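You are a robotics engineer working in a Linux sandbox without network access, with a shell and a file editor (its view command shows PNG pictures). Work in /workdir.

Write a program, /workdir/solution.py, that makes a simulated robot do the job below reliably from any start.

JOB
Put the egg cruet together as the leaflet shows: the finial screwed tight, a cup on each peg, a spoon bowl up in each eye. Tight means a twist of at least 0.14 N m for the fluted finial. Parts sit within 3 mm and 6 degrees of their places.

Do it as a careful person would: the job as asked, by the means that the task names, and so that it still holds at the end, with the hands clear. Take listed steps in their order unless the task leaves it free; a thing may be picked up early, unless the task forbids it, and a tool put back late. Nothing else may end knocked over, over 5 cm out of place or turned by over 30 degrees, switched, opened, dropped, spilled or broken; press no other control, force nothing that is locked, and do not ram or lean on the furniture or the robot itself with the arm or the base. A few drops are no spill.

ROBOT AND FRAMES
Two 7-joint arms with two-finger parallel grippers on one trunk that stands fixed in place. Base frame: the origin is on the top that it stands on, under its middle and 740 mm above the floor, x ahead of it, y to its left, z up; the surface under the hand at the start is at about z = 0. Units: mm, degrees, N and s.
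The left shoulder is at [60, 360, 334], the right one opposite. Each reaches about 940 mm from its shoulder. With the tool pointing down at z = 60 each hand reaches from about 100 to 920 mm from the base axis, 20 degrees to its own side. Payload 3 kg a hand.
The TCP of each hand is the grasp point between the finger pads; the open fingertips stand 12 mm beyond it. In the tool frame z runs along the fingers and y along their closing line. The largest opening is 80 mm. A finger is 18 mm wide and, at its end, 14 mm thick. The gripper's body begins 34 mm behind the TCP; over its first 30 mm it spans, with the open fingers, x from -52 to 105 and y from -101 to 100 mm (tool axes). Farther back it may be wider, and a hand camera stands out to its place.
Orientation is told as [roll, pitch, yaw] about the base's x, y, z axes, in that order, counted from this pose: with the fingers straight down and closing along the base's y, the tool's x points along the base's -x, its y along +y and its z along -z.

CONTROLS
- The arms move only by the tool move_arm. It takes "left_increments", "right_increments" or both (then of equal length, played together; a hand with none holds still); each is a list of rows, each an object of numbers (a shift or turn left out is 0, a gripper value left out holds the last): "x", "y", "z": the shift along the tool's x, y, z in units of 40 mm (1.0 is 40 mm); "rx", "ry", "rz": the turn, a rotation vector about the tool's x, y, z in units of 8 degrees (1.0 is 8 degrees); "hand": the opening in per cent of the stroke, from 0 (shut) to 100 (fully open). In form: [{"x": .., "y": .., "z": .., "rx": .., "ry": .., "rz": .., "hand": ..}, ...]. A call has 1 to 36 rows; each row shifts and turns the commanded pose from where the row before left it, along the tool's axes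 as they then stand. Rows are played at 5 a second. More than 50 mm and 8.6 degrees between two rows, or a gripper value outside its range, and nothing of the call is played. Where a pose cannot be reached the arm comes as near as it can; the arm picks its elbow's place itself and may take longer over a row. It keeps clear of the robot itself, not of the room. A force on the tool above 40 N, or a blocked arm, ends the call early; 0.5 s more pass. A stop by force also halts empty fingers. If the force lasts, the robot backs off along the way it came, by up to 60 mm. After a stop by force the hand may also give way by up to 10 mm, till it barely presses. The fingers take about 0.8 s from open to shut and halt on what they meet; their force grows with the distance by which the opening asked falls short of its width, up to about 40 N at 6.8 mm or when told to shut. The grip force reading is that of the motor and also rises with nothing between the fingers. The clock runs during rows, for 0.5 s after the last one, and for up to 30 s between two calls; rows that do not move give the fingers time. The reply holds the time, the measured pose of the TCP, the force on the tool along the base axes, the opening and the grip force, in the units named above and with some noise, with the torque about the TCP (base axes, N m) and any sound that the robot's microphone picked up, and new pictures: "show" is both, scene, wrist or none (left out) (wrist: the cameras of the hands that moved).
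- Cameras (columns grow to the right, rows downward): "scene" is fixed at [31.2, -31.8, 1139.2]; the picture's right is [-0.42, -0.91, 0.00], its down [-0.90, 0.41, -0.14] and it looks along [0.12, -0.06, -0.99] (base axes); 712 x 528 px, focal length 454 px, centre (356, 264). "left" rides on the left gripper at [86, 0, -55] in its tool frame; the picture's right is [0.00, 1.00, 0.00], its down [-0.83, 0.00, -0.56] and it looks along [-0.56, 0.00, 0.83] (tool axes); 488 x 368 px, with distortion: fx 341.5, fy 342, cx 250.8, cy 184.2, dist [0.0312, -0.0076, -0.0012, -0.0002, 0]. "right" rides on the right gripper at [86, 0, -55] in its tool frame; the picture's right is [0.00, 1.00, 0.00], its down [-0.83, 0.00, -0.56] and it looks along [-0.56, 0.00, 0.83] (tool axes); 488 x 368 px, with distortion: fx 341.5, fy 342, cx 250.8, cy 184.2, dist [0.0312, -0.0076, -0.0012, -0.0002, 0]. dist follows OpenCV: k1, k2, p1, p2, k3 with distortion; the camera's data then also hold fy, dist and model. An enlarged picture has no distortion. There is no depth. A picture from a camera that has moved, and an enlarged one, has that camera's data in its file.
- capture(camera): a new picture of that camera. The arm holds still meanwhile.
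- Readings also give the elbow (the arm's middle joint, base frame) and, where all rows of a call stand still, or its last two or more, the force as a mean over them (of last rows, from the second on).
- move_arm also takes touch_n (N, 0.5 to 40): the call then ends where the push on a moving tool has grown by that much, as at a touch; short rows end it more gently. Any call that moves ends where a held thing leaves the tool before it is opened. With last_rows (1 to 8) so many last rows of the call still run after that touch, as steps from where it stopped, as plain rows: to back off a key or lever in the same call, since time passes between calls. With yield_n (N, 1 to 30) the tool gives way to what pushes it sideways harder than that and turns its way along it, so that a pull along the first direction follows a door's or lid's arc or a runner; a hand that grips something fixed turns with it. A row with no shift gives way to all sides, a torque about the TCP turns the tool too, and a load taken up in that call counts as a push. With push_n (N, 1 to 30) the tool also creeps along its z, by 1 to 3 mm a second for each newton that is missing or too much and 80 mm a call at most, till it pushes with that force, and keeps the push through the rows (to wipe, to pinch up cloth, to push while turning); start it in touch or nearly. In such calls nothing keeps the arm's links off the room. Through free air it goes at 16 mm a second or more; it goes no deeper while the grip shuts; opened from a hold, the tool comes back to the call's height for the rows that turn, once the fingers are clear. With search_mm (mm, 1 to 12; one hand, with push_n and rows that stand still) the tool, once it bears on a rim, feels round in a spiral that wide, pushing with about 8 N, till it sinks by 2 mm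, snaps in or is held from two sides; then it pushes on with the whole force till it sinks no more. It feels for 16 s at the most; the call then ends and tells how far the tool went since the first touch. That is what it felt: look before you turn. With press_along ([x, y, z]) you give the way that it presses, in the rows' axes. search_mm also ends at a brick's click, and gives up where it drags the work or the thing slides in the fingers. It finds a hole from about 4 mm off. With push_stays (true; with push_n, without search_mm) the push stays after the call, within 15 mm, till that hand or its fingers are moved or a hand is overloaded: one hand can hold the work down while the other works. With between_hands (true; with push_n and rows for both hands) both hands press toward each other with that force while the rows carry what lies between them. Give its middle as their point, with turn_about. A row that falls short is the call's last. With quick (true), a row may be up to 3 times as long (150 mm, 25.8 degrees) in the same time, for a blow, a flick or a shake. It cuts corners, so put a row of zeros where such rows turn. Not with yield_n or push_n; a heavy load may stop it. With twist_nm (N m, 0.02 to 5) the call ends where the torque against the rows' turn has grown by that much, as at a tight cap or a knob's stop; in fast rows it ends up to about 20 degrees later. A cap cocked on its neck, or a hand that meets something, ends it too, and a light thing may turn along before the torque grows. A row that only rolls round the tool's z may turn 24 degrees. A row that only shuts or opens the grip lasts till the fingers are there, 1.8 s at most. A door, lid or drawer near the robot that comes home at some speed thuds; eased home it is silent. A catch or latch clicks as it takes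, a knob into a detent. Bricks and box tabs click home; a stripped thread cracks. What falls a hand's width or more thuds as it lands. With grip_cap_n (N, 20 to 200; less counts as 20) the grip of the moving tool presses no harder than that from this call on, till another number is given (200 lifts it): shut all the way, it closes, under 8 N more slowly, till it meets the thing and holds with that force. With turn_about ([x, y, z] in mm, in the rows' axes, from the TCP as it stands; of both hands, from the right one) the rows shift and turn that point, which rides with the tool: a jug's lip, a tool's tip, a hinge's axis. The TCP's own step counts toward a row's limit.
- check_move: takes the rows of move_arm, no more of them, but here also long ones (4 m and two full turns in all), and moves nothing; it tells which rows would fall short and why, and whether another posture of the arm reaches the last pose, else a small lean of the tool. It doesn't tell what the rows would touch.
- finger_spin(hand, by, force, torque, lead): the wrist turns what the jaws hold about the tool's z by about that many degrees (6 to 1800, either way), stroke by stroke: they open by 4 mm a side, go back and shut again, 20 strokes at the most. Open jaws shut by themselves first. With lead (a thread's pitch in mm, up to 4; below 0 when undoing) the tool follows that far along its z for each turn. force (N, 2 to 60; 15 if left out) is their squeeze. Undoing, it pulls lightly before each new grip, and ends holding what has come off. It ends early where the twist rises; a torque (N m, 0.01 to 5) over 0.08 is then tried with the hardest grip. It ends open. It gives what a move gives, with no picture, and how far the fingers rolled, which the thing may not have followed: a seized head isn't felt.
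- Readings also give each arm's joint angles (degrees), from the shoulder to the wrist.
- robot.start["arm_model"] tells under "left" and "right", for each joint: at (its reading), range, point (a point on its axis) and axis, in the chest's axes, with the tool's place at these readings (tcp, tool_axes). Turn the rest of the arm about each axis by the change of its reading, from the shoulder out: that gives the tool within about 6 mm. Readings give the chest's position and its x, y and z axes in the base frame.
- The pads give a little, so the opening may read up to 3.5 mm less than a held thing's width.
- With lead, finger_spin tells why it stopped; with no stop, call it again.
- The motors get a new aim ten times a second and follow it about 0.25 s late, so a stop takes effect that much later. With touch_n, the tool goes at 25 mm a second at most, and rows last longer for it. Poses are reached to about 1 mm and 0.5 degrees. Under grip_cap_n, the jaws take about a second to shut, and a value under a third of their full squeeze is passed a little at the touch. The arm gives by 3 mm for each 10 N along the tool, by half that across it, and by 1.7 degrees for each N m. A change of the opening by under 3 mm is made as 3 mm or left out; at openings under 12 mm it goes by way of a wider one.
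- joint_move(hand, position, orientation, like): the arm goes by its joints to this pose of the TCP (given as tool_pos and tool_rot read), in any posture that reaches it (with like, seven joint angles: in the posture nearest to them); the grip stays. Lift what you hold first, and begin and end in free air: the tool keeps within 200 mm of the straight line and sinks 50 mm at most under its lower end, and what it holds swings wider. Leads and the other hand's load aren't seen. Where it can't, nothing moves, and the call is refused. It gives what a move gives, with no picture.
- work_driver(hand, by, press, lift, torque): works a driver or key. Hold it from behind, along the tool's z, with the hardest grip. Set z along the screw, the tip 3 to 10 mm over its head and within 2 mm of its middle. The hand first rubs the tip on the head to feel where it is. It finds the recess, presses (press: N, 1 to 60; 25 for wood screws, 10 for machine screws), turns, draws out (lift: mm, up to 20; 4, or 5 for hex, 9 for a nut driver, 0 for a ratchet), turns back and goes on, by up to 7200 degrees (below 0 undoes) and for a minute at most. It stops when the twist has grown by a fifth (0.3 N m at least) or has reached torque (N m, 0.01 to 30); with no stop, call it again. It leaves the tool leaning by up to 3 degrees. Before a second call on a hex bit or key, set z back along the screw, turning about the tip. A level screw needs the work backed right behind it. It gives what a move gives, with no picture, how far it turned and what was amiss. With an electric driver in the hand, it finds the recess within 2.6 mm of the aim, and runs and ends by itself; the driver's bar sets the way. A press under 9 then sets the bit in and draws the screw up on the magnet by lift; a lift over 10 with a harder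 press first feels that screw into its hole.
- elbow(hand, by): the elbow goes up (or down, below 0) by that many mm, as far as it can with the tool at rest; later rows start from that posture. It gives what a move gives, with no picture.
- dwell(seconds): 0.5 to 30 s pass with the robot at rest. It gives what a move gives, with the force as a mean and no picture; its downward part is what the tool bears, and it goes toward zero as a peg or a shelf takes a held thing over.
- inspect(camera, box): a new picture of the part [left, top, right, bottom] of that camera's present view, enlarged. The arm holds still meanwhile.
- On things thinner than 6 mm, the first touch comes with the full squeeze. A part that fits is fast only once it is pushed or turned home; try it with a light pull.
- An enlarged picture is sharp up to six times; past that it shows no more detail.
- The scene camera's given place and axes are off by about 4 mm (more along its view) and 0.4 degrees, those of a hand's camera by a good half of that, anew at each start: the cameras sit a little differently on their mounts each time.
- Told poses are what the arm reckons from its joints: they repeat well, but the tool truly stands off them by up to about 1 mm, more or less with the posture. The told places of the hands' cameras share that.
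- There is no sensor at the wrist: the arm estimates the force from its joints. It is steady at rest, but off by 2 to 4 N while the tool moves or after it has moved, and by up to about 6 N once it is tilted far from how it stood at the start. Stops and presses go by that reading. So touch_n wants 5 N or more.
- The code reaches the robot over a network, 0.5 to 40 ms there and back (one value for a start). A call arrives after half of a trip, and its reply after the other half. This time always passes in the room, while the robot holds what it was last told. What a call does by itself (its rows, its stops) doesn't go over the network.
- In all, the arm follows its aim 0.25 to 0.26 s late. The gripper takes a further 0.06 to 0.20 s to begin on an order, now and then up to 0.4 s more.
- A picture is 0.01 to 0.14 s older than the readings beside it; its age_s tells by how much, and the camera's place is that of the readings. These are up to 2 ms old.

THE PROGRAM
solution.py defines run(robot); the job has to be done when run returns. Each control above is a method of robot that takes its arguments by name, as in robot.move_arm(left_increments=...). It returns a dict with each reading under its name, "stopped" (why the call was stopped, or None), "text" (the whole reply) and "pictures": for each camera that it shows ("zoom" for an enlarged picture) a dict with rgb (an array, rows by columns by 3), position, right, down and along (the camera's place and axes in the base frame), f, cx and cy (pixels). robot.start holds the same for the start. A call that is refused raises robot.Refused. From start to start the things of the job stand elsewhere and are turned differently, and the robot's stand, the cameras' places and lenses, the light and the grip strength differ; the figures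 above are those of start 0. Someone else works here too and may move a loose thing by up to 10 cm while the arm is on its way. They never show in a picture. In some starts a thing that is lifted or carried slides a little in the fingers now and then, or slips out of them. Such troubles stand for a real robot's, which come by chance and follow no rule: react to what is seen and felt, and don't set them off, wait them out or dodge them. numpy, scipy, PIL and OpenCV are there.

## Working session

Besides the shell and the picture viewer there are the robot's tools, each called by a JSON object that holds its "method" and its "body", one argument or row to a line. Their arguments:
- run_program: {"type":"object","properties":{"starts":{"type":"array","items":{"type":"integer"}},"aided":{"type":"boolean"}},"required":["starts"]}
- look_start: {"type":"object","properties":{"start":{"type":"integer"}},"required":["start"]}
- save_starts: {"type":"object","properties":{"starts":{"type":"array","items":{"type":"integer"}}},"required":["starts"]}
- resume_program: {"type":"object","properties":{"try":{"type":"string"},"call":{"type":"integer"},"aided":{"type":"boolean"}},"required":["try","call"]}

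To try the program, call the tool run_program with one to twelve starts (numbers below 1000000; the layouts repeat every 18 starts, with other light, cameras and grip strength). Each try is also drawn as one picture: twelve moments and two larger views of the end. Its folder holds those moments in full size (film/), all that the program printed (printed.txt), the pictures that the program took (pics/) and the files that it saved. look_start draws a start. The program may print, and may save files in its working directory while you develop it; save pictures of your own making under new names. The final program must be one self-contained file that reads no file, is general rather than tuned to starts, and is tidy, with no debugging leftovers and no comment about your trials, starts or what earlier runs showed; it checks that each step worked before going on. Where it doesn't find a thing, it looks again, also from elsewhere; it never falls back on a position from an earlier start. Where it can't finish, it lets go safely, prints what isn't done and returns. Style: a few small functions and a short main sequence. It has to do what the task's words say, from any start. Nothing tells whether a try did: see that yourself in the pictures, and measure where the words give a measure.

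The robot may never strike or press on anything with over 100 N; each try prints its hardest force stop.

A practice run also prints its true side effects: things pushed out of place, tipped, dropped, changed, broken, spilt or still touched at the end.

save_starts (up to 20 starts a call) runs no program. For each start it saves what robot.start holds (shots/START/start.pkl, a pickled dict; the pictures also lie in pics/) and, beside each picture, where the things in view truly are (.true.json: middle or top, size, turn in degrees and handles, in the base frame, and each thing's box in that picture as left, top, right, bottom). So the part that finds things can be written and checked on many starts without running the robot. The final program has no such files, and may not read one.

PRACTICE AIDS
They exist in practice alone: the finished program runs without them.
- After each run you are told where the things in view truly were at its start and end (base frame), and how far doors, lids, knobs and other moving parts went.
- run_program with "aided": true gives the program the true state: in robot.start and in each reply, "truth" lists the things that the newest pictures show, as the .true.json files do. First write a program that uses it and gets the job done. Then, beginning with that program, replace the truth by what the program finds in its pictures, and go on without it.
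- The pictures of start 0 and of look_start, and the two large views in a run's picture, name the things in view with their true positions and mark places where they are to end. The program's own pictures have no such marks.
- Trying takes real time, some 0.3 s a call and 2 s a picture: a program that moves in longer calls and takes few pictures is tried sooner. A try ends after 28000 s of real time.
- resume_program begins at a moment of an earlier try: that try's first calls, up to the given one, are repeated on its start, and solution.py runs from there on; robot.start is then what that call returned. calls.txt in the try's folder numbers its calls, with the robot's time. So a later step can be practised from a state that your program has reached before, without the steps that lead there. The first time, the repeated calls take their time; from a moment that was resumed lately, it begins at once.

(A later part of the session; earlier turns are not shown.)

```bash
cd /workdir && cat src/g_scene.py src/h_plan.py
```

```text
# ---------------------------------------------------------------- what stands where

class Thing:
    def __init__(self, kind, frame):
        self.kind, self.frame, self.shape, self.seat = kind, frame, SHAPES[kind], None

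    @property
    def middle(self):
        return apply(self.frame, self.shape.height / 2 * UP)

    @property
    def lies(self):
        return bool(lean(self.frame) > 30)


class Scene:
    """The things that were seen, and the room that they leave for an arm."""

    def __init__(self):
        self.things, self.lost = [], []

    def all(self, *kinds):
        return [thing for thing in self.things if thing.kind in kinds]

    def loose(self, *kinds):
        return [thing for thing in self.all(*kinds) if thing.seat is None]

    def lacks_any(self):
        return any(len(self.all(kind)) < count for kind, count in COUNTS.items())

    def drop(self, thing):
        """Forget a thing, and note the place as one to search from."""
        self.things.remove(thing)
        self.lost.append(thing.middle * [1, 1, 0])

    def overlaps(self, new):
        """Whether a part would stand where a loose one is known to be."""
        return any(np.linalg.norm((old.middle - new.middle)[:2]) < 0.7 * (old.shape.radius + new.shape.radius)
                   for old in self.loose(*RESTING))

    def free_holes(self, without=None):
        holes = [self.one("board").frame @ hole for hole in RACK_HOLES]
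        spoons = [spoon for spoon in self.all("spoon") if spoon is not without]
        return [hole for hole in holes if all(apart(hole, spoon.frame) > 10 for spoon in spoons)]

    def one(self, kind):
        return next(iter(self.all(kind)), None)

    def floor(self, points, margin=0.0):
        """The height of the table, the board or the tray under the points."""
        if not self.one("board"):
            return np.full(np.shape(points)[:-1], BOARD_TOP)
        local = apply(inverse(self.one("board").frame), points)
        on_board = (np.abs(local[..., :2]) < np.add(BOARD_HALF, margin)).all(-1)
        return BOARD_TOP * on_board + TRAY_FLOOR * (np.hypot(local[..., 0], local[..., 1]) < 106 + margin)

    def space(self, without=None):
        return Space(self, [thing for thing in self.things if thing is not without])


class Space:
    """Some things as a cloud of points."""
    NEAR = np.array([(-80, -130, -260), (135, 130, 40)])

    def __init__(self, scene, things):
        self.scene = scene
        self.cloud = np.vstack([-1e3 * UP] + [apply(thing.frame, thing.shape.skin) for thing in things])
        self.tall, self.tree = self.cloud[self.cloud[:, 2] > 50][::3], cKDTree(self.cloud)

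    def round_hand(self, tool, gap):
        """The least gap to the hand; the fingertips may come nearer to things than its body."""
        local = apply(inverse(tool), self.cloud[np.abs(self.cloud[:, 1] - tool[1, 3]) < 280])
        local = local[((local > self.NEAR[0]) & (local < self.NEAR[1])).all(1)]
        fingers, body = apply(tool, corners(finger_boxes(gap))), apply(tool, corners(PALM))
        ends = apply(tool, TOOL_RODS)
        return min(2 * box_distance(local, finger_boxes(gap)) + 1, box_distance(local, PALM),
                   rod_distance(local, TOOL_RODS, TOOL_RADII),
                   8 * (fingers[..., 2] - self.scene.floor(fingers, 1)).min(),
                   (body[..., 2] - self.scene.floor(body, 5)).min(),
                   (ends[..., 2] - self.scene.floor(ends, 15) - TOOL_RADII[:, None]).min())

    def round_arm(self, chain, angles):
        return rod_distance(self.tall, chain.links(angles)[2:], LINK_RADII[2:])

    def round_thing(self, shape, frame):
        return self.tree.query(apply(frame, shape.hull[::3]), distance_upper_bound=60)[0].min()


# ---------------------------------------------------------------- planning grasps and ways

class Grip:
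    """A way to hold a part: the frames between the pads, its width there, and the hand's tilts by preference."""

    def __init__(self, frames, width, slack, tilts, lowest=0.0, release=3.2):
        self.frames, self.tilts, self.lowest = frames, tilts, lowest
        self.width, self.open, self.released = width, width + 2 * slack, width + 2 * release


TILTS = (45, 38, 52, 30, 15, 0, -15, -30, -38, -45, -52, 60, -60, 70, 80, -70)
STEEP_TILTS = (90, -90, 105, -105, 120, -120, 135, -135)
SKEWS = np.array([0, 10, -10, 20, -20])
GRIPS = {"rest": [Grip([shift(z=26)], 18.6, 6, (47, 52, 42), DISH_FLOOR)],
         "column": [Grip([shift(z=22)], 22, 9, (52, 45, 60, 38, 70, 80))],
         "carrier": [Grip([shift(z=9) @ turn("z", 30)], 71, 4.5, TILTS, release=4.5)],
         "collar": [Grip([shift(z=8)], 18.6, 9, TILTS)],
         "finial": [Grip([shift(z=21)], 25, 9, TILTS)],
         "cup": [Grip([shift(z=49)], 43, 8, TILTS)],
         "spoon": [Grip([shift(1, 0, 102) @ turn("z", side) for side in (90, 270)], 4.7, 9, (15, 30, 0, -15, -30)),
                   Grip([shift(z=98) @ turn("z", side) for side in (0, 180)], 19.4, 6, TILTS[:8])]}
SPINS = {"carrier": range(0, 360, 60), "finial": range(0, 360, 30), "spoon": (0,)}
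REVERSIBLE = ("column", "carrier", "collar")


def all_grips(thing):
    """For just moving a part: its usual grips with any tilt, and one across the ends of a small part that lies."""
    grips = [Grip(grip.frames, grip.width, (grip.open - grip.width) / 2, TILTS + STEEP_TILTS, grip.lowest)
             for grip in GRIPS[thing.kind]]
    ends = [shift(z=thing.shape.height / 2) @ turn("x", side) for side in (90, -90)]
    if thing.lies and thing.shape.height < 45:
        grips.append(Grip(ends, thing.shape.height, 7, (0,)))
    return grips


class Stop:
    """A pose of the tool with its joint angles and its cost."""

    def __init__(self, tool=None, angles=None, cost=np.inf):
        self.tool, self.angles, self.cost = tool, angles, cost


def above(hand, stop, height):
    tool = raised(stop.tool, height)
    return Stop(tool, hand.chain.follow(stop.angles, tool[None], 20, 1.0)[0][0])


def stop_at(hand, tool):
    return Stop(tool, hand.chain.postures(tool[None])[0][0])


def crowding(gap):
    return max(12 - gap, 0) ** 2 / 25 if gap > 1 else np.inf


def best_stop(hand, space, tools, gap, extra=0.0, heights=(0, 15, 35, 60, 100), bound=np.inf):
    """Of these poses, each come to from above, the one that leaves the most room and strains the arm least."""
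    if bound <= 0 or not len(tools):
        return Stop()
    tools = np.array(tools)
    angles, costs = hand.chain.postures(tools)
    costs, best = costs + extra, Stop(cost=bound)
    for refused in hand.refused:
        costs += 8 * np.exp(-np.square((tools - refused)[:, :3] @ [0, 0, -200, 1] / 60).sum(1))
        costs[np.abs(tools - refused).max((1, 2)) < 0.1] = np.inf
    for index in np.argsort(costs):
        if costs[index] >= best.cost:
            break
        cost = costs[index]
        for height in heights:
            if cost < best.cost:
                cost = max(cost, costs[index] + crowding(space.round_hand(raised(tools[index], height), gap)))
        if cost < best.cost:
            cost += crowding(space.round_arm(hand.chain, angles[index]) / 3)
            cost += 2 * crowding(hand.round_robot(tools[index], angles[index]) / 4)
        if cost < best.cost:
            best = Stop(tools[index], angles[index], cost)
    return best if best.tool is not None else Stop()


def alike(kind, frames):
    """The frames with every turn that leaves a part of this kind as it was."""
    return [frame @ turn("z", spin) for frame in frames for spin in SPINS.get(kind, range(0, 360, 15))]


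def grasps(thing, grip, tilt):
    """For each way to hold the thing with this tilt: its frame in the tool's, and the tool's poses that give that.

    A thing that lies may be come to askew; the closing fingers turn it straight.
    """
    tips, flipped = np.array([(-9, 0, 12), (9, 0, 12)]), shift(z=thing.shape.height) @ turn("x", 180)
    for end, middle in product([np.eye(4), flipped][:1 + (thing.kind in REVERSIBLE)], grip.frames):
        grasp = middle @ turn("y", tilt) @ DOWN @ shift(z=-3)
        frames = [frame for frame in alike(thing.kind, [thing.frame @ end])
                  if abs((frame @ grasp)[2, 1]) < 0.13 and (frame @ grasp)[2, 2] < -0.45]
        if frames and not thing.lies:
            grasp = raised(grasp, max(0, grip.lowest + 1.5 - apply(grasp, tips)[:, 2].min()))
            yield inverse(grasp), [frame @ grasp for frame in frames]
        for frame in frames * thing.lies:
            lowest = max((frame @ middle)[2, 3] - 7.5, apply(frame, thing.shape.hull)[:, 2].min() + 0.9)
            tool = raised(frame @ grasp, lowest - apply(frame @ grasp, tips)[:, 2].min())
            yield inverse(tool) @ frame, [pose(tool[:3, 3], (turn("z", skew) @ tool)[:3, :3]) for skew in SKEWS]


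class Plan:
    """Which hand takes a thing how, and where it lets go."""

    def __init__(self, thing=None, hand=None, grip=None, hold=None, pick=None, place=None, cost=np.inf):
        self.thing, self.hand, self.grip, self.hold = thing, hand, grip, hold
        self.pick, self.place, self.cost = pick, place, cost


def plan_place(space, hand, kind, grip, hold, goals, bound=np.inf):
    tools = np.array(alike(kind, goals)) @ inverse(hold)
    tools = tools[(tools[:, 2, 2] < 0.1) & (np.abs(tools[:, 2, 1]) < 0.35)]
    return best_stop(hand, space, tools, grip.released, bound=bound)


def plan_transfer(scene, hands, thing, goals, bound=np.inf, grips=None):
    """The cheapest way, if any, to take the thing and let go of it at one of the goals."""
    before, after, best = scene.space(), scene.space(without=thing), Plan(cost=bound)
    skew_costs = np.abs(SKEWS) / 3 if thing.lies else 0.0
    for grip in grips or GRIPS[thing.kind]:
        tilts = grip.tilts
        if thing.lies:
            tilts = sorted(tilts, key=lambda tilt: abs(abs(tilt) - 64) + 10 * (tilt < 0))
        for rank, tilt in enumerate(tilts):
            for (hold, tools), hand in product(grasps(thing, grip, tilt), hands):
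                cost = 0.15 * rank
                pick = best_stop(hand, before, tools, grip.open, skew_costs, bound=best.cost - cost)
                if pick.cost < np.inf:
                    place = plan_place(after, hand, thing.kind, grip, hold, goals, best.cost - cost - pick.cost)
                    if place.cost < np.inf:
                        best = Plan(thing, hand, grip, hold, pick, place, cost + pick.cost + place.cost)
    return best


def clearings(scene, thing):
    """The ways for the thing to rest at the roomiest spots on the board, or for a spoon in a free hole of a rack."""
    if thing.kind == "spoon":
        return scene.free_holes(thing)
    spots = apply(scene.one("board").frame, lattice((100, 340, 0, 0, 0, 0), [20] * 6)[:, :3])
    cloud = scene.space(thing).cloud
    room = cKDTree(cloud[cloud[:, 2] > BOARD_TOP + 1, :2]).query(spots[:, :2])[0]
    return [shift(*spot) @ turn("z", yaw) @ resting(thing.kind, tilt) for spot in peaks(spots, room, 70, 3)
            for tilt in RESTING[thing.kind] for yaw in (range(0, 360, 60) if tilt % 180 else (0,))]


def cost_if(scene, hands, thing, goals, moved, frame, bound=np.inf):
    """What it would cost to take the thing to one of the goals if it, or another thing, stood in that frame."""
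    known, moved.frame = moved.frame, frame
    cost = plan_transfer(scene, hands, thing, goals, bound).cost
    moved.frame = known
    return cost


def viewpoint(space, hand, target, distance, slants=(0, 15, 30), sides=range(0, 360, 30), rolls=range(0, 360, 30)):
    """A stop whose camera looks at the target from that far, slanted from the vertical as little as may be."""
    choices = [(slant, side, roll) for slant in slants for side in (sides if slant else (0,)) for roll in rolls]
    tools = [shift(*target) @ turn("z", side) @ turn("y", slant) @ turn("z", roll - side - 90) @ shift(z=distance)
             @ turn("x", 180) @ inverse(hand.mount) for slant, side, roll in choices]
    extra = np.array([slants.index(slant) + 0.02 * rolls.index(roll) for slant, _, roll in choices])
    return best_stop(hand, space, tools, 100, extra, (0, 60))


def way_up(hand, stop, height, outward):
    """Tool poses and joint angles from over the stop up to the height; they can lead away from the robot's body."""
    low = raised(stop.tool, max(0, min(height, 130) - stop.tool[2, 3]))
    rise = np.array([outward * max(0, 300 - low[0, 3]), 0, max(0, height - low[2, 3])])
    tools = np.array([shift(*share * rise) @ low for share in np.linspace(0, 1, 2 + int(rise[0] / 50))])
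    return tools, hand.chain.follow(stop.angles, tools, 20, 1.0)[0]


def room_along(space, hand, tools, angles):
    room = min(min(space.round_hand(tool, hand.gap), space.round_arm(hand.chain, step))
               for tool, step in zip(tools, angles))
    return min([room] + [space.round_thing(hand.held.shape, tool @ hand.hold) for tool in tools if hand.held])


def routes(space, hand, start, end, lowest):
    """Ways up from the start, across by the joints and down toward the end; the roomy and low ones come first."""
    tight, near_body = [], min(start.tool[0, 3], end.tool[0, 3]) < 270
    for height, outward in product(np.arange(lowest, 450, 30), (0, 1) if near_body else (0,)):
        (up, up_angles), (down, down_angles) = (way_up(hand, stop, height, outward) for stop in (start, end))
        ends = np.clip([up_angles[-1], down_angles[-1]], hand.chain.low + 0.12, hand.chain.high - 0.12)
        angles = np.linspace(*ends, 3 + int(np.abs(ends[1] - ends[0]) @ [8, 8, 4, 8, 3, 3, 2]))
        across = hand.chain.forward(angles)[0]
        room = room_along(space, hand, [*up[1:-1], *across, *down[1:-1]], [*up_angles[1:-1], *angles, *down_angles[1:-1]])
        room = min(room, *(hand.round_robot(*step) for step in zip(across[1:-1], angles[1:-1])))
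        way = [*up[:-1], *across], angles[-1], [*down[-2::-1], end.tool]
        if room >= 18:
            yield way
        elif room >= 5:
            tight.append((room, way))
    yield from (way for _, way in sorted(tight, key=lambda entry: -entry[0]))
```

```bash
cd /workdir && cat src/i_find.py src/j_cell.py src/k_hands.py
```

```text
# ---------------------------------------------------------------- finding things

RESTING = {"rest": (0,), "column": (0, 90), "carrier": (0,), "collar": (0, 90), "finial": (0, 90), "cup": (0, 83, 180)}
LEAST_SHARE = {"rest": 0.48, "column": 0.48, "carrier": 0.5, "collar": 0.6, "finial": 0.42, "cup": 0.55,
               "spoon": 0.5, "bowl": 0.6}
LEAST_EVIDENCE = {"rest": 60, "column": 28, "carrier": 150, "collar": 35, "finial": 30, "cup": 80}
SEARCHED = np.add(BOARD_HALF, (170, 150))


def resting(kind, tilt):
    """The frame of a part that rests on z = 0 with that tilt and its middle over the origin."""
    frame = turn("y", tilt) @ shift(z=-SHAPES[kind].height / 2)
    return raised(frame, -apply(frame, SHAPES[kind].hull)[:, 2].min())


def hide(view, things, grow=2.0):
    """Disregard these things, with a margin (mm), in the view."""
    for thing in things:
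        for piece in thing.shape.pieces:
            view.block(apply(thing.frame, piece), grow * view.scale(thing.middle))


def hide_surroundings(view, scene, hands):
    """Disregard the robot, the board's corners, the stand, the leaflet and what lies far from the board."""
    for foot, radius in [((0, 0, 0), 68)] + [(hand.chain.shoulder * [1, 1, 0], 92) for hand in hands]:
        view.block(np.vstack([foot + (radius - 0.05 * z) * ring(radius, 20) + z * UP for z in range(0, 350, 40)]))
    board = scene.one("board").frame
    for x, y in product((-1, 1), repeat=2):
        view.block(apply(board, 12 * ring(12, 10) + (x * BOARD_HALF[0], y * BOARD_HALF[1], -4)))
    for side, axis in product((-1, 1), range(2)):
        beyond = lattice((1500, 1500, 0, 0, 0, 0), [50] * 6)[:, :3]
        beyond[:, axis] = side * (np.abs(beyond[:, axis]) + SEARCHED[axis])
        view.block(apply(board, beyond))
    hide(view, scene.all("board", "stand", "leaflet"), 5)


def refit(views, thing, span, step=0.8):
    """Fit a loose part anew within the span (mm) of where it was thought to be."""
    pivot = shift(*thing.middle) @ turn("z", heading(thing.frame[:, 2]) * thing.lies)
    swing = 8 if thing.lies or thing.kind in SPINS else 0
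    slack = (30, 30, 0.3, 0, 3, 20) if thing.lies else (30, 30, 0.1, 0, 0, 3 * swing)
    return locate(views, thing.shape, thing.frame, pivot, (span, span, 0, 0, 0, swing), slack, step, 2)


def right_tone(view, thing):
    """Whether the black collar looks dark, and the cream column light."""
    columns, rows = np.clip(view.project(apply(thing.frame, thing.shape.skin)), 0, view.size - 1).astype(int).T
    tone = np.median(view.rgb[rows, columns].max(1)) / np.median(view.rgb.max(2))
    return {"collar": tone < 0.85, "column": tone > 0.85}.get(thing.kind, True)


def identify(view, scene, point, span=30):
    """The part, in any way that it can rest, that best explains the edges near the point; or None."""
    twists, guesses = lattice((span, span, 0, 0, 0, 0), [2] * 6), []
    pivot = shift(*point[:2], scene.floor(point))
    for kind, tilt in [(kind, tilt) for kind in RESTING for tilt in RESTING[kind]]:
        yaws = range(0, 360, 12) if tilt % 180 else range(0, SPINS[kind][1], 6) if kind in SPINS else (0,)
        frames = [pivot @ turn("z", yaw) @ resting(kind, tilt) for yaw in yaws]
        scores = np.array([rough_scores(view, SHAPES[kind], frame, pivot, twists, 1.5) for frame in frames])
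        which, where = np.unravel_index(scores.argmax(), scores.shape)
        guesses.append((scores.max(), Thing(kind, twist(twists[where]) @ frames[which])))
    best, most = None, 0
    for _, thing in sorted(guesses, key=lambda guess: -guess[0])[:6]:
        height = thing.middle[2] + scene.floor(thing.middle) - pivot[2, 3]
        thing.frame = shift(*view.ground(view.project(thing.middle), height) - thing.middle) @ thing.frame
        fit = refit([view], thing, 2.5)
        thing.frame = fit.frame
        if (fit.evidence > max(most, LEAST_EVIDENCE[thing.kind]) and fit.share > LEAST_SHARE[thing.kind]
                and fit.shown > 0.6 and right_tone(view, thing) and not scene.overlaps(thing)):
            best, most = thing, fit.evidence
    return best


# ---------------------------------------------------------------- moving about and looking

class Cell:
    """The two hands and the scene that they work in; one hand is parked while the other works."""

    def __init__(self, robot):
        self.robot, self.scene = robot, Scene()
        self.hands = [Hand(robot, side) for side in ("left", "right")]
        self.active, self.surveys = self.hands[1], 0

    def traverse(self, hand, stop, lowest):
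        """Take the first way to the stop that the arm's own check agrees with."""
        ways = routes(self.scene.space(hand.held), hand, Stop(hand.tool, hand.angles), stop, lowest)
        for across, angles, down in islice(ways, 10):
            if hand.can_reach(*across, *down):
                hand.go(*across, rest=0)
                if not hand.held and np.abs(hand.angles - angles).max() > 0.35:
                    with suppress(self.robot.Refused):
                        hand.swing_to(across[-1], angles)
                return hand.go(*down, rest=3)
        raise NoWay(f"no free way for the {hand.side} hand")

    def park(self, hand):
        if apart(hand.tool, hand.parking) > 20:
            self.traverse(hand, stop_at(hand, hand.parking), 380)

    def travel(self, hand, stop, lowest=240):
        self.park(self.hands[hand is self.hands[0]])
        self.active = hand
        self.traverse(hand, stop, lowest)

    def approach(self, hand, stop, height, lowest=240):
        """Go to that height over the stop; tells whether the arm got there and could go on down."""
        with suppress(NoWay):
            self.travel(hand, above(hand, stop, height), lowest)
            if not height or hand.can_reach(stop.tool):
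                return True
        hand.refused.append(stop.tool)
        return False

    def go_and_view(self, point, distance, **options):
        """Bring a camera, that of the working hand if it can, to look at the point; gives its hand."""
        for hand in 2 * sorted(self.hands, key=lambda hand: hand is not self.active):
            stop = viewpoint(self.scene.space(), hand, point, distance, **options)
            if stop.cost < 3 and self.approach(hand, stop, 0, 240 if self.scene.one("leaflet") else 380):
                return hand
        raise NoWay("there is no place to look from")

    def find_stand(self):
        """Find the stand and the board that it stands on."""
        for y in (0, -250, 250):
            view, guess = self.go_and_view((350, y, 0), 520, rolls=(0, 180)).look(), shift(350, y, BOARD_TOP)
            fit = locate([view], SHAPES["stand"], guess, guess, (160, 280, 0, 0, 0, 0), (50, 50, 15, 0, 0, 0), 4, 8)
            board = locate([view], SHAPES["board"], fit.frame, fit.frame, (0, 0, 0, 0, 0, 30), (1, 1, 1, 0, 0, 20), 4)
            if fit.share > 0.42 and board.share > 0.42:
                frame = shift(*fit.frame[:2, 3], BOARD_TOP) @ turn("z", heading(board.frame[:, 0]))
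                self.scene.things += [Thing("stand", frame), Thing("board", frame)]
                return
        raise Trouble("the stand was not found")

    def set_up_camera(self, hand):
        """Learn how the hand's camera sits, from views of the stand; gives the stand's frame as this arm sees it."""
        stand, views = self.scene.one("stand").frame, []
        for side, height in ((-100, 285), (0, 185), (100, 235), (-50, 210), (50, 260)):
            side = side * np.sign(hand.chain.shoulder[1]) + heading(stand[:3, 3] - hand.chain.shoulder)
            tool = shift(*stand[:2, 3], height) @ turn("z", side) @ shift(x=-15) @ turn("y", 12) @ DOWN
            self.travel(hand, stop_at(hand, tool), 240 if views else 380)
            views.append(hand.look())
            if len(views) >= 3:
                with suppress(Trouble):
                    hand.mount_error, stand = calibrate(views, stand)
                    return stand
        raise Trouble(f"the {hand.side} camera could not be set up")

    def find_leaflet(self):
        """The leaflet stands behind the board, in the arms' way."""
        board, views = self.scene.one("board"), []
        guess = board.frame @ shift(BOARD_HALF[0] + 70, 0, -BOARD_TOP)
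        for y in (-130, 130, 0, 260, -260):
            views.append(self.go_and_view(apply(guess, (-90, y, 0)), 520, rolls=(180, 0, 150, 210)).look())
            views[-1].block(apply(board.frame, board.shape.hull), 3)
            fit = locate(views, SHAPES["leaflet"], guess, guess, (70, 150, 0, 0, 0, 20), (50, 50, 0, 0, 0.3, 10), 6, 6)
            if fit.share > 0.65 and len(views) > 1:
                self.scene.things.append(Thing("leaflet", fit.frame))
                return
        raise Trouble("the leaflet was not found")

    def set_up(self):
        self.scene = Scene()
        self.find_stand()
        frame = np.mean([self.set_up_camera(hand) for hand in self.hands[::-1]], axis=0)
        self.scene.one("stand").frame = self.scene.one("board").frame = frame
        self.scene.things += [Thing("spoon", hole) for hole in self.scene.free_holes()]
        self.find_leaflet()
        self.survey()

    def survey(self):
        """Look the whole table over; later rounds look from other places, more keenly, and only while parts lack."""
        offset = np.array([(0, 0), (50, -150), (-50, 110)][self.surveys % 3])
        for place in ((100, -280), (-150, -280), (-150, 60), (-150, 400), (100, 400), (100, 60)):
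            if self.scene.lacks_any():
                with suppress(Trouble):
                    self.look_over(apply(self.scene.one("board").frame, (*place + offset, 0)))
        self.surveys, self.scene.lost = self.surveys + 1, []

    def search(self):
        """Look for the parts that have gone from their places: near there first, then everywhere."""
        places, self.scene.lost = self.scene.lost, []
        for place in places:
            if self.scene.lacks_any():
                with suppress(Trouble):
                    self.look_over(place)
        if places and self.scene.lacks_any():
            self.survey()

    def look_over(self, point):
        """Bring the scene up to date round the point: forget the parts that are gone, and enter new ones."""
        hand, scene = self.go_and_view(point, 420, rolls=(0, 180, 30, -30, 150, 210, 90, -90)), self.scene
        view, loose = hand.look(), scene.loose(*RESTING)
        for spoon in [Thing("spoon", hole) for hole in scene.free_holes()]:
            if len(scene.all("spoon")) < COUNTS["spoon"] and view.shows(view.project(spoon.middle)):
                scene.things += [spoon] * self.sees(hand, spoon)
        hide_surroundings(view, scene, self.hands)
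        hide(view, [thing for thing in scene.things if thing not in loose])
        for thing in sorted(loose, key=lambda thing: -thing.middle[2]):
            fit = Fit([view], thing.shape, thing.frame, 2.0)
            if fit.shown < 0.6 or fit.share > 0.55 or self.confirm(hand, thing):
                hide(view, [thing], 3)
        for _ in range(16):
            pixel, busy = view.busiest(8 * view.scale(point), 0.055 if self.surveys and scene.lacks_any() else 0.08)
            if busy < (0.12 if scene.lacks_any() else 0.35):
                break
            spot = view.ground(pixel, scene.floor(view.ground(pixel, 25)) + 16)
            zoom = hand.look(spot[None], 60)
            hide_surroundings(zoom, scene, self.hands)
            hide(zoom, scene.things, 0.5)
            view.block(spot + 18 * ring(18, 5))
            if thing := identify(zoom, scene, spot):
                scene.things.append(thing)
                hide(view, [thing], 3)

    def close_up(self, hand, thing, margin):
        """An enlarged view of the thing, without what stands before it."""
        view = hand.look(apply(thing.frame, thing.shape.hull), margin)
        reach = np.linalg.norm(thing.middle - view.eye) - 15
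        hide(view, [other for other in self.scene.all(*GRIPS) if np.linalg.norm(other.middle - view.eye) < reach], 0.5)
        return view

    def sees(self, hand, thing):
        """Look closely whether a loose part is near its known place; if so, fit it anew."""
        view, known, kind = self.close_up(hand, thing, 14), thing.frame, thing.kind
        if kind == "spoon":
            kind, pivot = "bowl", known @ shift(z=RACK_TOP / 2)
            fit = locate([view], SHAPES[kind], known, pivot, (1, 1, 0, 3, 3, 0), (1, 1, 0.2, 3, 3, 2))
        else:
            fit = refit([view], thing, 8)
        if seen := bool(fit.share > LEAST_SHARE[kind] - 0.07):
            thing.frame = fit.frame
        return seen

    def confirm(self, hand, thing):
        """Whether a loose part is still near its known place; else it is forgotten."""
        if not self.sees(hand, thing):
            self.scene.drop(thing)
        return thing in self.scene.things


# ---------------------------------------------------------------- taking and placing

SQUEEZE, HOVER, SPOON_DROP = 20, 60, 28


def choose_plan(cell, things, goals, grips=None):
    """The best plan for any of the things that the arm's own check agrees with, or None; goes over the thing."""
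    for _ in range(8):
        best = Plan()
        for thing in things:
            if best.cost > 2.5:
                plan = plan_transfer(cell.scene, cell.hands, thing, goals, best.cost, grips)
                best = plan if plan.thing else best
        if not best.thing:
            break
        if cell.approach(best.hand, best.pick, HOVER):
            return best
    return None


def gripped(hand):
    return max(1.5, hand.held_by.width - 5) < hand.gap < hand.held_by.width + 3


def check_grip(hand):
    if not gripped(hand):
        raise Trouble(f"the {hand.held.kind} is not in the fingers (opening {hand.gap} mm)")


def take(cell, plan):
    """From above the thing: look, go down, grip it and lift it."""
    hand, thing, known = plan.hand, plan.thing, plan.thing.frame
    if not cell.confirm(hand, thing):
        raise Trouble(f"the {thing.kind} is not where it was seen")
    tool = thing.frame @ inverse(known) @ plan.pick.tool
    if thing.kind == "spoon":
        tool = pose(tool[:3, 3], plan.pick.tool[:3, :3])
    if cell.scene.space().round_hand(tool, plan.grip.open) < 0.5:
        raise Trouble(f"there is no room for the fingers at the {thing.kind}")
    hand.grip(plan.grip.open)
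    hand.go(raised(tool, HOVER - 10), rest=0)
    if not hand.move(tool, stride=20, touch_n=9) and apart(hand.tool, tool) > 2:
        hand.refused.append(plan.pick.tool)
        raise Trouble(f"the fingers met something at the {thing.kind}")
    hand.settle(tool)
    hand.grip(0, SQUEEZE)
    hand.held, hand.hold, hand.held_by = thing, plan.hold, plan.grip
    check_grip(hand)
    hand.go(raised(tool, RACK_TOP + 12 if thing.kind == "spoon" else 25), stride=15)
    check_grip(hand)


def see_held(hand, also=()):
    """A view of the held thing, and its frame as it really sits in the fingers."""
    check_grip(hand)
    shape = hand.held.shape
    view = hand.look(np.vstack([apply(hand.tool @ hand.hold, shape.hull), *also]), 8)
    frame = view.tool @ hand.hold
    if hand.held.kind == "spoon":
        spans, slack = (3, 0, 3, 6, 9, 0), (3, 0.7, 3, 5, 10, 3)
    else:
        spans, slack = (6, 0, 6, 0, 12, 0), (3, 0.3, 3, 0.7, 4, 0.7)
    usual = refine([view], shape, frame, view.tool, np.divide(slack, 5), reach=1.2)
    slid = locate([view], shape, frame, view.tool, spans, slack, 1.0, 4)
    deeper = abs((slid.frame - usual.frame)[:3, 3] @ view.camera[:3, 2])
    doubt = 0.1 * abs(usual.evidence) + 6 + shape.spacing * (deeper / 2) ** 3
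    fit = slid if slid.evidence > usual.evidence + doubt else usual
    return view, fit.frame if fit.share > LEAST_SHARE[hand.held.kind] - 0.1 else frame


def line_up(cell, hand, goals, clearance):
    """Bring the held thing right over one of the goals, just clear of its pin; gives that goal."""
    for _ in range(6):
        space = cell.scene.space(hand.held)
        stop = plan_place(space, hand, hand.held.kind, hand.held_by, hand.hold, goals)
        if stop.tool is None:
            raise Trouble(f"there is no way to place the {hand.held.kind} as it is held")
        if cell.approach(hand, stop, clearance + 16, 100):
            goal, (view, frame) = stop.tool @ hand.hold, see_held(hand)
            hand.hold = inverse(view.tool) @ frame
            tool = goal @ inverse(hand.hold)
            if space.round_hand(tool, hand.held_by.released) > 1 and apart(tool, stop.tool) < 15:
                hand.settle(raised(tool, clearance + 6))
                return goal
    raise Trouble(f"the {hand.held.kind} could not be lined up")


def lower(hand, goal, clearance):
    """Let the held thing down over its pin until it rests; tells whether it came down all the way."""
    tool, searches = goal @ inverse(hand.hold), 0
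    while searches < 3:
        before = hand.tool[2, 3] - tool[2, 3]
        hand.move(raised(tool, -3), stride=5, touch_n=12)
        check_grip(hand)
        height = hand.tool[2, 3] - tool[2, 3]
        if height > 2.5 and (height > clearance - 4 or height > before - 3):
            hand.move(hand.aim, rest=3, push_n=10, search_mm=5, press_along=(-hand.tool[2, :3]).tolist())
            height, searches = hand.tool[2, 3] - tool[2, 3], searches + 1
        if height <= min(7, clearance / 2 + 0.5) or height > clearance - 2:
            return height < clearance - 1.5
        tool = shift(*hand.tool[:2, 3] - tool[:2, 3]) @ tool
    return False


def let_go(hand):
    """Open just enough, rise clear and open fully."""
    thing, hand.held = hand.held, None
    thing.frame = hand.tool @ hand.hold
    hand.grip(hand.held_by.released)
    hand.go(raised(hand.tool, HOVER), stride=15)
    hand.grip(80)


def set_down(cell, hand, goals):
    """Lay the held thing on the board, or stand a spoon in a rack, at one of the goals."""
    if hand.held.kind == "spoon":
        return seat_spoon(cell, hand, goals, SHAPES["hole"], BOARD_TOP + RACK_TOP)
    tool = line_up(cell, hand, goals, 5) @ inverse(hand.hold)
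    hand.move(raised(tool, -0.5), stride=3, touch_n=6)
    let_go(hand)


def seat_on_pin(cell, hand, seats, pin_top):
    """Put the held part over the rod or a peg, down to one of the seats; gives that seat."""
    clearance = pin_top - seats[0][2, 3]
    for _ in range(3):
        goal = line_up(cell, hand, seats, clearance)
        if lower(hand, goal, clearance):
            let_go(hand)
            return goal
        hand.go(raised(hand.tool, clearance + 16 - (hand.tool @ hand.hold)[2, 3] + goal[2, 3]), stride=10)
    raise Trouble(f"the {hand.held.kind} does not go on")


def way_to_socket(hand, socket, top):
    """The level way from the held spoon's handle to the middle of the socket's top, as one picture shows them."""
    view, spoon = see_held(hand, [top])
    hide(view, [Thing("spoon", spoon)], 0.4)
    known = shift(*top - socket.height * UP)
    fit = locate([view], socket, known, known, (2.5, 2.5, 0, 0, 0, 0), (2, 2, 0.1, 0, 0, 0), 0.4)
    handle = apply(spoon, max(0, top[2] - spoon[2, 3]) * UP)
    return ((fit.frame if fit.share > 0.4 else known)[:3, 3] - handle)[:2]


def seat_spoon(cell, hand, seats, socket, height):
    """Stand the held spoon in one of the seats, through the socket that ends at that height; gives that seat."""
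    spoon, space, drop = hand.held, cell.scene.space(hand.held), min(SPOON_DROP, height - seats[0][2, 3] - 25)
    for _ in range(4):
        goal = line_up(cell, hand, [raised(seat, drop) for seat in seats], height - seats[0][2, 3] - drop)
        top, seat = np.r_[goal[:2, 3], height], raised(goal, -drop)
        for limit in (0.5, 0.7, 0.9, 1.2, 1.6):
            way = way_to_socket(hand, socket, top)
            if np.linalg.norm(way) < limit:
                break
            hand.go(shift(*0.85 * way) @ hand.aim, rest=3)
        start, tip = hand.aim, (hand.tool @ hand.hold)[2, 3]
        entered = hand.move(raised(start, height - 13 - tip), stride=3, touch_n=8)
        if entered and np.linalg.norm(way_to_socket(hand, socket, top)) < 3:
            tools = [raised(start, seat[2, 3] + left - tip) for left in np.linspace(min(4, drop), drop, 7)]
            free = [tool for tool in tools if space.round_hand(tool, hand.held_by.released) > 5]
            hand.move((free + tools[-1:])[0], stride=5, touch_n=8)
            let_go(hand)
            spoon.frame = seat
            return seat
        hand.go(raised(start, 10), stride=10)
    raise Trouble("the spoon does not go in")
```

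```bash
cd /workdir && cat src/l_job.py dev/debug.py dev/data.py dev/sub.py dev/common.py; cat /tmp/t24.py
```

```text
# ---------------------------------------------------------------- the job

STACK = ("rest", "column", "carrier", "collar", "finial")
THREAD, PITCH, TORQUES = 7.0, 1.25, (0.2, 0.2, 0.2, 0.2, 0.17, 0.17, 0.15)


def free_seats(cell, kind):
    """The frames in which a part of this kind is still to be let go."""
    stand = cell.scene.one("stand").frame
    if kind in STACK:
        below = sum(SHAPES[part].height for part in STACK[:STACK.index(kind)])
        seats = [stand @ shift(z=TRAY_FLOOR + below + THREAD * (kind == "finial"))]
    elif kind == "cup":
        seats = [stand @ peg @ shift(z=TRAY_FLOOR) for peg in PEGS]
    else:
        carrier = shift(z=DISH_FLOOR - SHAPES["rest"].height - SHAPES["column"].height) @ cell.scene.one("carrier").frame
        seats = [carrier @ eye @ turn("z", 180) for eye in EYES]
    taken = [thing.seat for thing in cell.scene.all(kind) if thing.seat is not None]
    return [seat for seat in seats if all(np.linalg.norm((seat - other)[:2, 3]) > 12 for other in taken)]


def make_room(cell, thing, goals):
    """Lay the thing where it is better to take, or else move the neighbour that is most in the way."""
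    scene, cost = cell.scene, partial(cost_if, cell.scene, cell.hands, thing, goals)
    moves = [(thing, [frame for frame in clearings(scene, thing) if cost(thing, frame, 4) < 4])]
    neighbours = [other for other in scene.loose(*RESTING) if 0 < apart(other.frame, thing.frame) < 170]
    neighbours.sort(key=lambda other: (cost(other, shift(z=-500)), apart(other.frame, thing.frame)))
    for mover, frames in moves + [(other, clearings(scene, other)) for other in neighbours]:
        if plan := frames and choose_plan(cell, [mover], frames, all_grips(mover)):
            take(cell, plan)
            return set_down(cell, plan.hand, frames)
    raise Trouble(f"there is no way to take the {thing.kind}")


def choices(cell, kind):
    """Lists of goals to plan for, in turn; spoons are let go over their seats, far from the right arm first."""
    seats = free_seats(cell, kind)
    if kind != "spoon":
        return [seats]
    seats.sort(key=lambda seat: -np.linalg.norm(seat[:3, 3] - cell.hands[1].chain.shoulder))
    return [[raised(seat, SPOON_DROP)] for seat in seats]


def fetch(cell, kind):
    """Find a loose part of this kind and pick it up; gives the place that the grip was chosen for."""
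    for _ in range(5):
        cell.search()
        if not cell.scene.loose(kind):
            cell.survey()
        if not cell.scene.loose(kind):
            raise Trouble(f"no loose {kind} was found")
        first = min(cell.scene.loose(kind), key=lambda t: (not t.lies, -round(t.middle[0] / 30), -t.middle[1]))
        if kind != "spoon":
            with suppress(NoWay):
                cell.look_over(first.middle)
        if first in cell.scene.things:
            things = sorted(cell.scene.loose(kind), key=lambda thing: apart(thing.frame, first.frame))
            for goals in choices(cell, kind):
                if plan := choose_plan(cell, things, goals):
                    take(cell, plan)
                    return plan.place.tool @ plan.hold
            make_room(cell, first, sum(choices(cell, kind), []))
    raise Trouble(f"the {kind} could not be taken")


def seen_in_seat(cell, hand, thing, seat):
    """Look whether the part stands in this seat; if so, enter it there."""
    thing.frame, kind, swing = (seat, "bowl", 5) if thing.kind == "spoon" else (seat, thing.kind, 0)
    view, pivot = cell.close_up(hand, thing, 10), seat @ shift(z=58 if swing else 0)
    spans, slack = (2, 2, 0, swing, swing, 3 * swing), (2, 2, 0.5, 0.5 + swing, 0.5 + swing, 5 + swing)
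    fit = locate([view], SHAPES[kind], seat, pivot, spans, slack)
    if fit.share < LEAST_SHARE[kind] - 0.08 or fit.shown < 0.3:
        return False
    thing.seat = seat
    if thing.kind == "carrier":
        thing.frame = shift(*seat[:3, 3]) @ turn("z", heading(fit.frame[:, 0]))
    return True


def check_seated(cell, thing, seat):
    """Make sure that the part stands in its seat, if need be from other sides; else forget it."""
    outward = heading(seat[:3, 3] - cell.scene.one("stand").frame[:3, 3]) if thing.kind not in STACK else 180
    for side in (None, outward, outward + 60, outward - 60):
        with suppress(NoWay):
            hand = cell.active if side is None else cell.go_and_view(
                apply(seat, thing.shape.height / 2 * UP), 260, slants=(40, 25), sides=(side, side + 20, side - 20))
            if seen_in_seat(cell, hand, thing, seat):
                return
    cell.scene.drop(thing)
    raise Trouble(f"the {thing.kind} is not seen in its place")


def recover(cell):
    """After trouble: lay down what is still held, get clear, and see whether what slipped fell into its seat."""
    hand, thing = cell.active, cell.active.held
    if thing and gripped(hand):
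        return set_down(cell, hand, clearings(cell.scene, thing))
    if thing:
        thing.frame, hand.held = hand.tool @ hand.hold, None
        hand.grip(max(hand.gap + 6, hand.held_by.released))
    hand.move(raised(hand.tool, np.clip(220 - hand.tool[2, 3], 0, 100)), stride=20)
    hand.grip(80)
    if thing:
        seats = free_seats(cell, thing.kind)
        under = [seat for seat in seats if np.linalg.norm((seat - thing.frame)[:2, 3]) < 10]
        check_seated(cell, thing, under[0]) if under else cell.scene.drop(thing)


def put_in_place(cell, kind):
    """Take one part of this kind, unless it is in the hand already, to a free seat."""
    if not free_seats(cell, kind):
        return
    planned = None if cell.active.held else fetch(cell, kind)
    hand, thing, seats = cell.active, cell.active.held, free_seats(cell, kind)
    if thing.kind != kind:
        raise Trouble(f"the {thing.kind} is still in the hand")
    if kind == "spoon":
        seats = seats if planned is None else [min(seats, key=lambda seat: apart(seat, planned))]
        top = cell.scene.one("carrier").frame[2, 3] + SHAPES["eye"].height
        seat = seat_spoon(cell, hand, seats, SHAPES["eye"], top)
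    else:
        seat = seat_on_pin(cell, hand, seats, BOARD_TOP + (PEG_TOP if kind == "cup" else ROD_TOP))
    check_seated(cell, thing, seat)


def persist(cell, step, *arguments, tries=8):
    """Do a step, and try it anew after trouble."""
    for left in reversed(range(tries)):
        try:
            return step(cell, *arguments)
        except (Trouble, cell.robot.Refused) as trouble:
            if not left:
                raise
            print(f"Trying anew: {trouble}")
            with suppress(Trouble, cell.robot.Refused):
                recover(cell)


def spin_finial(cell, degrees, torque):
    """Turn the finial by its flutes; tells whether that torque was reached."""
    finial, (grip,) = cell.scene.one("finial"), GRIPS["finial"]
    tools = [frame @ grip.frames[0] @ shift(z=2) @ DOWN for frame in alike("finial", [finial.frame])]
    for hand in 2 * sorted(cell.hands, key=lambda hand: hand is not cell.active):
        stop = best_stop(hand, cell.scene.space(), tools, grip.open)
        if stop.tool is not None and cell.approach(hand, stop, 45, 200):
            break
    else:
        raise NoWay("the finial is out of reach")
    hand.grip(grip.open)
    hand.go(stop.tool, stride=20, touch_n=8)
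    hand.settle(stop.tool)
    hand.grip(0, 200)
    if abs(hand.gap - grip.width) > 3.5:
        raise Trouble("the finial is not between the fingers")
    lead = float(np.copysign(PITCH, degrees))
    hand.read(cell.robot.finger_spin(hand=hand.side, by=degrees, force=15, torque=torque, lead=lead))
    hand.aim, tight = hand.tool, "rose to the torque" in (hand.reply["stopped"] or "")
    sunk = np.clip((finial.seat - finial.frame + stop.tool - hand.tool)[2, 3], 0, THREAD)
    finial.frame = raised(finial.seat, -sunk)
    hand.grip(grip.open)
    hand.go(raised(hand.tool, HOVER), stride=15)
    hand.grip(80)
    return tight


def finial_gap(cell):
    """Look from the side how far the finial stands over the collar, and how the carrier is turned."""
    finial, carrier = cell.scene.one("finial"), cell.scene.one("carrier")
    hand, middle = cell.go_and_view(finial.middle, 240, slants=(45, 35)), raised(finial.seat, -THREAD / 2)
    view = hand.look(np.vstack([apply(thing.frame, thing.shape.hull) for thing in (finial, carrier)]), 8)
    fit = locate([view], finial.shape, middle, middle, (0, 0, 5, 0, 0, 15), (0.3, 0.3, 8, 0.3, 0.3, 20))
    hide(view, cell.scene.all("collar", "finial"), 0.5)
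    turned = locate([view], carrier.shape, carrier.frame, carrier.frame, (0, 0, 0, 0, 0, 28), (0.7, 0.7, 0.5, 0, 0, 20))
    if turned.share > LEAST_SHARE["carrier"] - 0.1:
        carrier.frame = shift(*carrier.frame[:3, 3]) @ turn("z", heading(turned.frame[:, 0]))
    return (fit.frame - finial.seat)[2, 3] + THREAD


def tighten(cell):
    """Screw the finial down until it takes the torque; where it binds too high up, ease it back first."""
    finial = cell.scene.one("finial")
    for torque in TORQUES:
        if spin_finial(cell, 1500, torque):
            if min(finial_gap(cell), THREAD - apart(finial.frame, finial.seat)) < 2.5:
                finial.frame = raised(finial.seat, -THREAD)
                return
            spin_finial(cell, -400, 0.3)
    raise Trouble("the finial is not tight")


def run(robot):
    cell = Cell(robot)
    steps = [("finding the parts", Cell.set_up), *[(kind, put_in_place, kind) for kind in STACK], ("tightening", tighten),
             *[(kind, put_in_place, kind) for kind in ("cup", "spoon") for _ in range(COUNTS[kind])]]
    try:
        while steps:
            persist(cell, *steps[0][1:])
            steps.pop(0)
    except (Trouble, robot.Refused) as trouble:
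        print(f"Giving up: {trouble}. Not done: {', '.join(step[0] for step in steps)}.")
        with suppress(Trouble, robot.Refused):
            recover(cell)
    with suppress(Trouble, robot.Refused):
        cell.park(cell.active)


# ---- dev only: logging wrappers
import re, pickle, time, sys, functools, traceback
from PIL import Image
LOG=open('log.txt','w',buffering=1); STATE={'n':0,'t':0.0,'calls':0,'pic':0}
def log(*a): print('[%d %.0fs]'%(STATE['calls'],STATE['t']),*a,file=LOG)
def P(F): return '(%.1f %.1f %.1f) ln %.1f'%(*F[:3,3],lean(F))
def desc(T): return '(%d %d %d) yaw %d tilt %d'%(*T[:3,3],heading(np.cross(T[:3,1],UP)),np.degrees(np.arcsin(T[2,0])))
def overlay(name,view,shape,frames):
    im=view.rgb.copy(); im[view.blocked>0]=im[view.blocked>0]*0.75
    for F,cols in zip(frames,(((80,120,255),(80,120,255)),((255,255,0),(255,0,0)))[-len(frames):]):
        pts,dd=placed_outline(view,shape,F); w=view.nearest_edges(pts,dd,max(1,0.3*view.scale(pts.mean(0))))[2]
        for (x,y),ww in zip(view.project(pts).round().astype(int),w):
            if 0<=x<im.shape[1] and 0<=y<im.shape[0]: im[y,x]=cols[int(ww<.4)]
    Image.fromarray(im[::-1,::-1]).save('o%03d_%s.png'%(STATE['calls'],name))
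    d={k:v for k,v in view.__dict__.items() if k not in('responses','tensor')}
    pickle.dump((d,frames),open('o%03d_%s.pkl'%(STATE['calls'],name),'wb'))
_locate=locate
def locate(views,shape,frame,pivot,*a,**k):
    fit=_locate(views,shape,frame,pivot,*a,**k); f=sys._getframe(1); who=f.f_code.co_name
    if who=='refit': who=f.f_back.f_code.co_name
    if who=="sees" and "look_over" in [x.name for x in traceback.extract_stack()[-6:]] and fit.share>0.45: return fit
    if who not in('identify','calibrate','<listcomp>'):
        kind=[n for n in SHAPES if SHAPES[n] is shape][0]
        log(' ',who,kind,'d',untwist(inverse(pivot)@fit.frame@inverse(frame)@pivot).round(1),'share %.2f shown %.2f ev %.0f'%(fit.share,fit.shown,fit.evidence),P(fit.frame))
        overlay(who+'_'+kind,views[-1],shape,[frame,fit.frame])
    return fit
_refine=refine
def refine(views,shape,frame,pivot,*a,**k):
    fit=_refine(views,shape,frame,pivot,*a,**k)
    if sys._getframe(1).f_code.co_name=='see_held': log('  usual d',untwist(inverse(pivot)@fit.frame@inverse(frame)@pivot).round(1),'share %.2f ev %.0f'%(fit.share,fit.evidence))
    return fit
def logged(owner,name,fmt):
    f=getattr(owner,name) if owner else globals()[name]
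    @functools.wraps(f)
    def g(*a,**k):
        t=time.process_time(); r=f(*a,**k); s=fmt(r,*a,**k)
        if s: log(name,s,'cpu %.0f'%(time.process_time()-t))
        return r
    setattr(owner,name,g) if owner else globals().__setitem__(name,g)
logged(None,'identify',lambda r,v,sc,p,*a:r and '%s -> %s'%(p[:2].round(),(r.kind,r.middle.round(1).tolist(),round(lean(r.frame)))))
logged(None,'calibrate',lambda r,*a:'%s %s'%(untwist(r[0]).round(1),P(r[1])))
logged(None,'choose_plan',lambda p,*a:'none' if p is None else '%s %s %s cost %.1f | %s -> %s'%(p.thing.kind,p.thing.middle.round(),p.hand.side,p.cost,desc(p.pick.tool),desc(p.place.tool)))
logged(None,'lower',lambda r,h,g,c:'%s dz %.1f'%(r,(h.tool@h.hold)[2,3]-g[2,3]))
logged(None,'make_room',lambda r,*a:'done')
logged(None,'tighten',lambda r,*a:'done')
logged(None,'take',lambda r,c,p:'gap %.1f'%p.hand.gap)
logged(Scene,'drop',lambda r,s,*t:t and str([(x.kind,x.middle.round().tolist()) for x in t]))
_print=print
def print(*a,**k):
    _print(*a,**k)
    if 'file' not in k: log('!!',*a)
def instrument(robot):
    for name in('move_arm','capture','inspect','check_move','joint_move','finger_spin','dwell'):
        def mk(f,name):
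            def g(**k):
                r=f(**k); STATE['calls']+=1; STATE['t']=r.get('time',STATE['t']) or STATE['t']; s='left' if 'left_increments' in k or k.get('hand')=='left' else 'right'
                if r.get('stopped') or r.get('sound') or (name=='move_arm' and 'out of reach' in r['text']):
                    log('  *',name,re.sub(r'the commanded pose.*|the force on the tool |stopped in ','',r.get('stopped') or 'reach')[:90],r.get('sound') or '',r[s+'_tool_pos'],'F',r[s+'_ft_force'],'gap',r[s+'_finger_gap'])
                return r
            return g
        setattr(robot,name,mk(getattr(robot,name),name))
_run=run
def run(robot):
    np.set_printoptions(suppress=True,linewidth=200); instrument(robot); t=time.time()
    try: _run(robot)
    finally: log('END real %.0f cpu %.0f'%(time.time()-t,time.process_time()))
logged(None,'way_to_socket',lambda r,*a:str(r.round(2)))
logged(None,'finial_gap',lambda r,*a:'%.1f'%r)
logged(Cell,'approach',lambda r,c,h,s,*a:not r and 'refused %s %s'%(h.side,desc(s.tool)))
exec(open('/workdir/dev/offline.py').read())
sys.path.insert(0,'/workdir'); from mont import mont
def surveys(which=None):
    for f in sorted(glob.glob('/workdir/runs/02[12]_start*/survey.pkl')):
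        n=int(f.split('start')[1].split('/')[0])
        if which is None or n in which: yield n,pickle.load(open(f,'rb'))
def mkview(d,shot):
    tag,p,T,q,g=shot; v=View(p,d['err']); v.tool=v.told@inverse(d['mount'])
    for box in corners(finger_boxes(g)): v.block(apply(v.tool,box),0.7*v.scale(v.tool[:3,3]))
    return v
def draw(im,v,shape,frame,col=(0,255,255)):
    pts,_=placed_outline(v,shape,frame)
    for x,y in v.project(pts).round().astype(int):
        if 0<=x<im.shape[1] and 0<=y<im.shape[0]: im[y,x]=col
    return im
def bgr(v): return np.ascontiguousarray(v.rgb[...,::-1])
def pic(path):
    d=json.load(open(path+'.json')); d['rgb']=np.array(Image.open(path+'.png').convert('RGB')); return d
def saved(path):
    d,frames=pickle.load(open(path,'rb'))
    v=View(dict(rgb=d['rgb'],right=d['told'][:3,0],down=d['told'][:3,1],along=d['told'][:3,2],position=d['told'][:3,3],f=d['focal'][0],fy=d['focal'][1],cx=d['centre'][0]+.5,cy=d['centre'][1]+.5))
    v.camera,v.blocked,v.tool=d['camera'],d['blocked'].copy(),d.get('tool'); return v,frames
def crop(v,c,r,items=(),size=360):
    p=v.project(np.array(c,float)); r=v.scale(np.array(c,float))*r; z=size/(2*r)
    im=cv2.warpAffine(bgr(v),np.array([[z,0,-(p[0]-r)*z],[0,z,-(p[1]-r)*z]]),(size,size),flags=cv2.INTER_CUBIC)
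    for shape,F in items:
        pts,dd=placed_outline(v,shape,F); w=v.nearest_edges(pts,dd,max(1,.3*v.scale(pts.mean(0))))[2]
        for (x,y),ww in zip((v.project(pts)-(p-r))*z,w): cv2.circle(im,(int(x+.5),int(y+.5)),1,(0,255,255) if ww>.4 else (0,0,255),-1)
    return im
def sub(path,a,b):
    path='/workdir/src/'+path; s=open(path).read(); assert s.count(a)==1,(path,a,s.count(a)); open(path,'w').write(s.replace(a,b))
def cut(path,a,b,new):
    """replace from the start of a up to (not including) b; b=None: to the end"""
    path='/workdir/src/'+path; s=open(path).read(); assert s.count(a)==1,(path,a,s.count(a)); i=s.index(a); j=len(s) if b is None else s.index(b,i+1)
    open(path,'w').write(s[:i]+new+s[j:])


import pickle, time
from PIL import Image
def save(name, view):
    Image.fromarray(view.rgb[::-1, ::-1]).save(name + '.png')
    view.responses = {}
    pickle.dump(view.__dict__, open(name + '.pkl', 'wb'))
def park(h):
    sg=1 if h.side=='left' else -1
    T=shift(250,sg*680,400)@turn('z',sg*60)@DOWN; h.swing_to(T,h.chain.postures(T[None])[0][0])
def swing(h,T):
    q,c=h.chain.postures(T[None])
    if c[0]>1: print('strain',c,np.degrees(q).round())
    h.swing_to(T,q[0])
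def tool(x,y,z,yaw=0,tilt=0): return shift(x,y,z)@turn('z',yaw)@turn('y',tilt)@DOWN
def up(T,d): return shift(z=d)@T
def at_z(T,z): return shift(z=z-T[2,3])@T
def info(h,tag=''):
    r=h.reply; s=h.side
    print(tag,h.tool[:3,3].round(1),'F',r[s+'_ft_force'],'T',r[s+'_ft_torque'],'gap',h.gap,r[s+'_finger_force'],(r['stopped'] or '')[:60],r.get('sound',''))
def resumed(robot):
    for side in ('left','right'):
        if side not in robot.start.get('pictures',{}):
            robot.start.setdefault('pictures',{})[side]=robot.capture(camera=side)['pictures'][side]
exec(open('/workdir/dev/data.py').read())
def desc(T): return '(%d %d %d) yaw %d tilt %d'%(*T[:3,3],heading(np.cross(T[:3,1],UP)),np.degrees(np.arcsin(T[2,0])))
for n in map(int,sys.argv[1:]):
    cell=Cell(Fake(n)); truth,sy=layout(n); sc=cell.scene=truth_scene(None,truth,sy)
    out=[]
    for k in list(STACK)+['cup']*6+['spoon']*6:
        if not sc.loose(k):
            out.append(k+':unseen')
            if k in STACK: t=Thing(k,np.eye(4)); sc.things.append(t); t.frame=t.seat=free_seats(cell,k)[0]
            continue
        first=min(sc.loose(k),key=lambda t:(not t.lies,-round(t.middle[0]/30),-t.middle[1])); best=Plan()
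        for goals in choices(cell,k):
            for t in sorted(sc.loose(k),key=lambda t:apart(t.frame,first.frame)):
                if best.cost>2.5:
                    p=plan_transfer(sc,cell.hands,t,goals,best.cost); best=p if p.thing else best
            if best.thing: break
        if best.thing:
            t=best.thing; out.append('%s:%s%.1f'%(k[:3],best.hand.side[0],best.cost)); g=best.place.tool@best.hold
            t.frame=t.seat=min(free_seats(cell,k),key=lambda s:apart(s,g))
        else:
            t=first; goals=sum(choices(cell,k),[]); G=[g for g in clearings(sc,t) if handy(sc,cell.hands,t,g,goals)]
            p=plan_transfer(sc,cell.hands,t,G,grips=all_grips(t)) if G else Plan()
            out.append('%s@%s:MOVE %s'%(k,t.middle.round(),p.thing and '%.1f w%d %s'%(p.cost,p.grip.width,desc(p.pick.tool))))
            t.frame=t.seat=free_seats(cell,k)[0]
    print(n,' '.join(out),flush=True)
```

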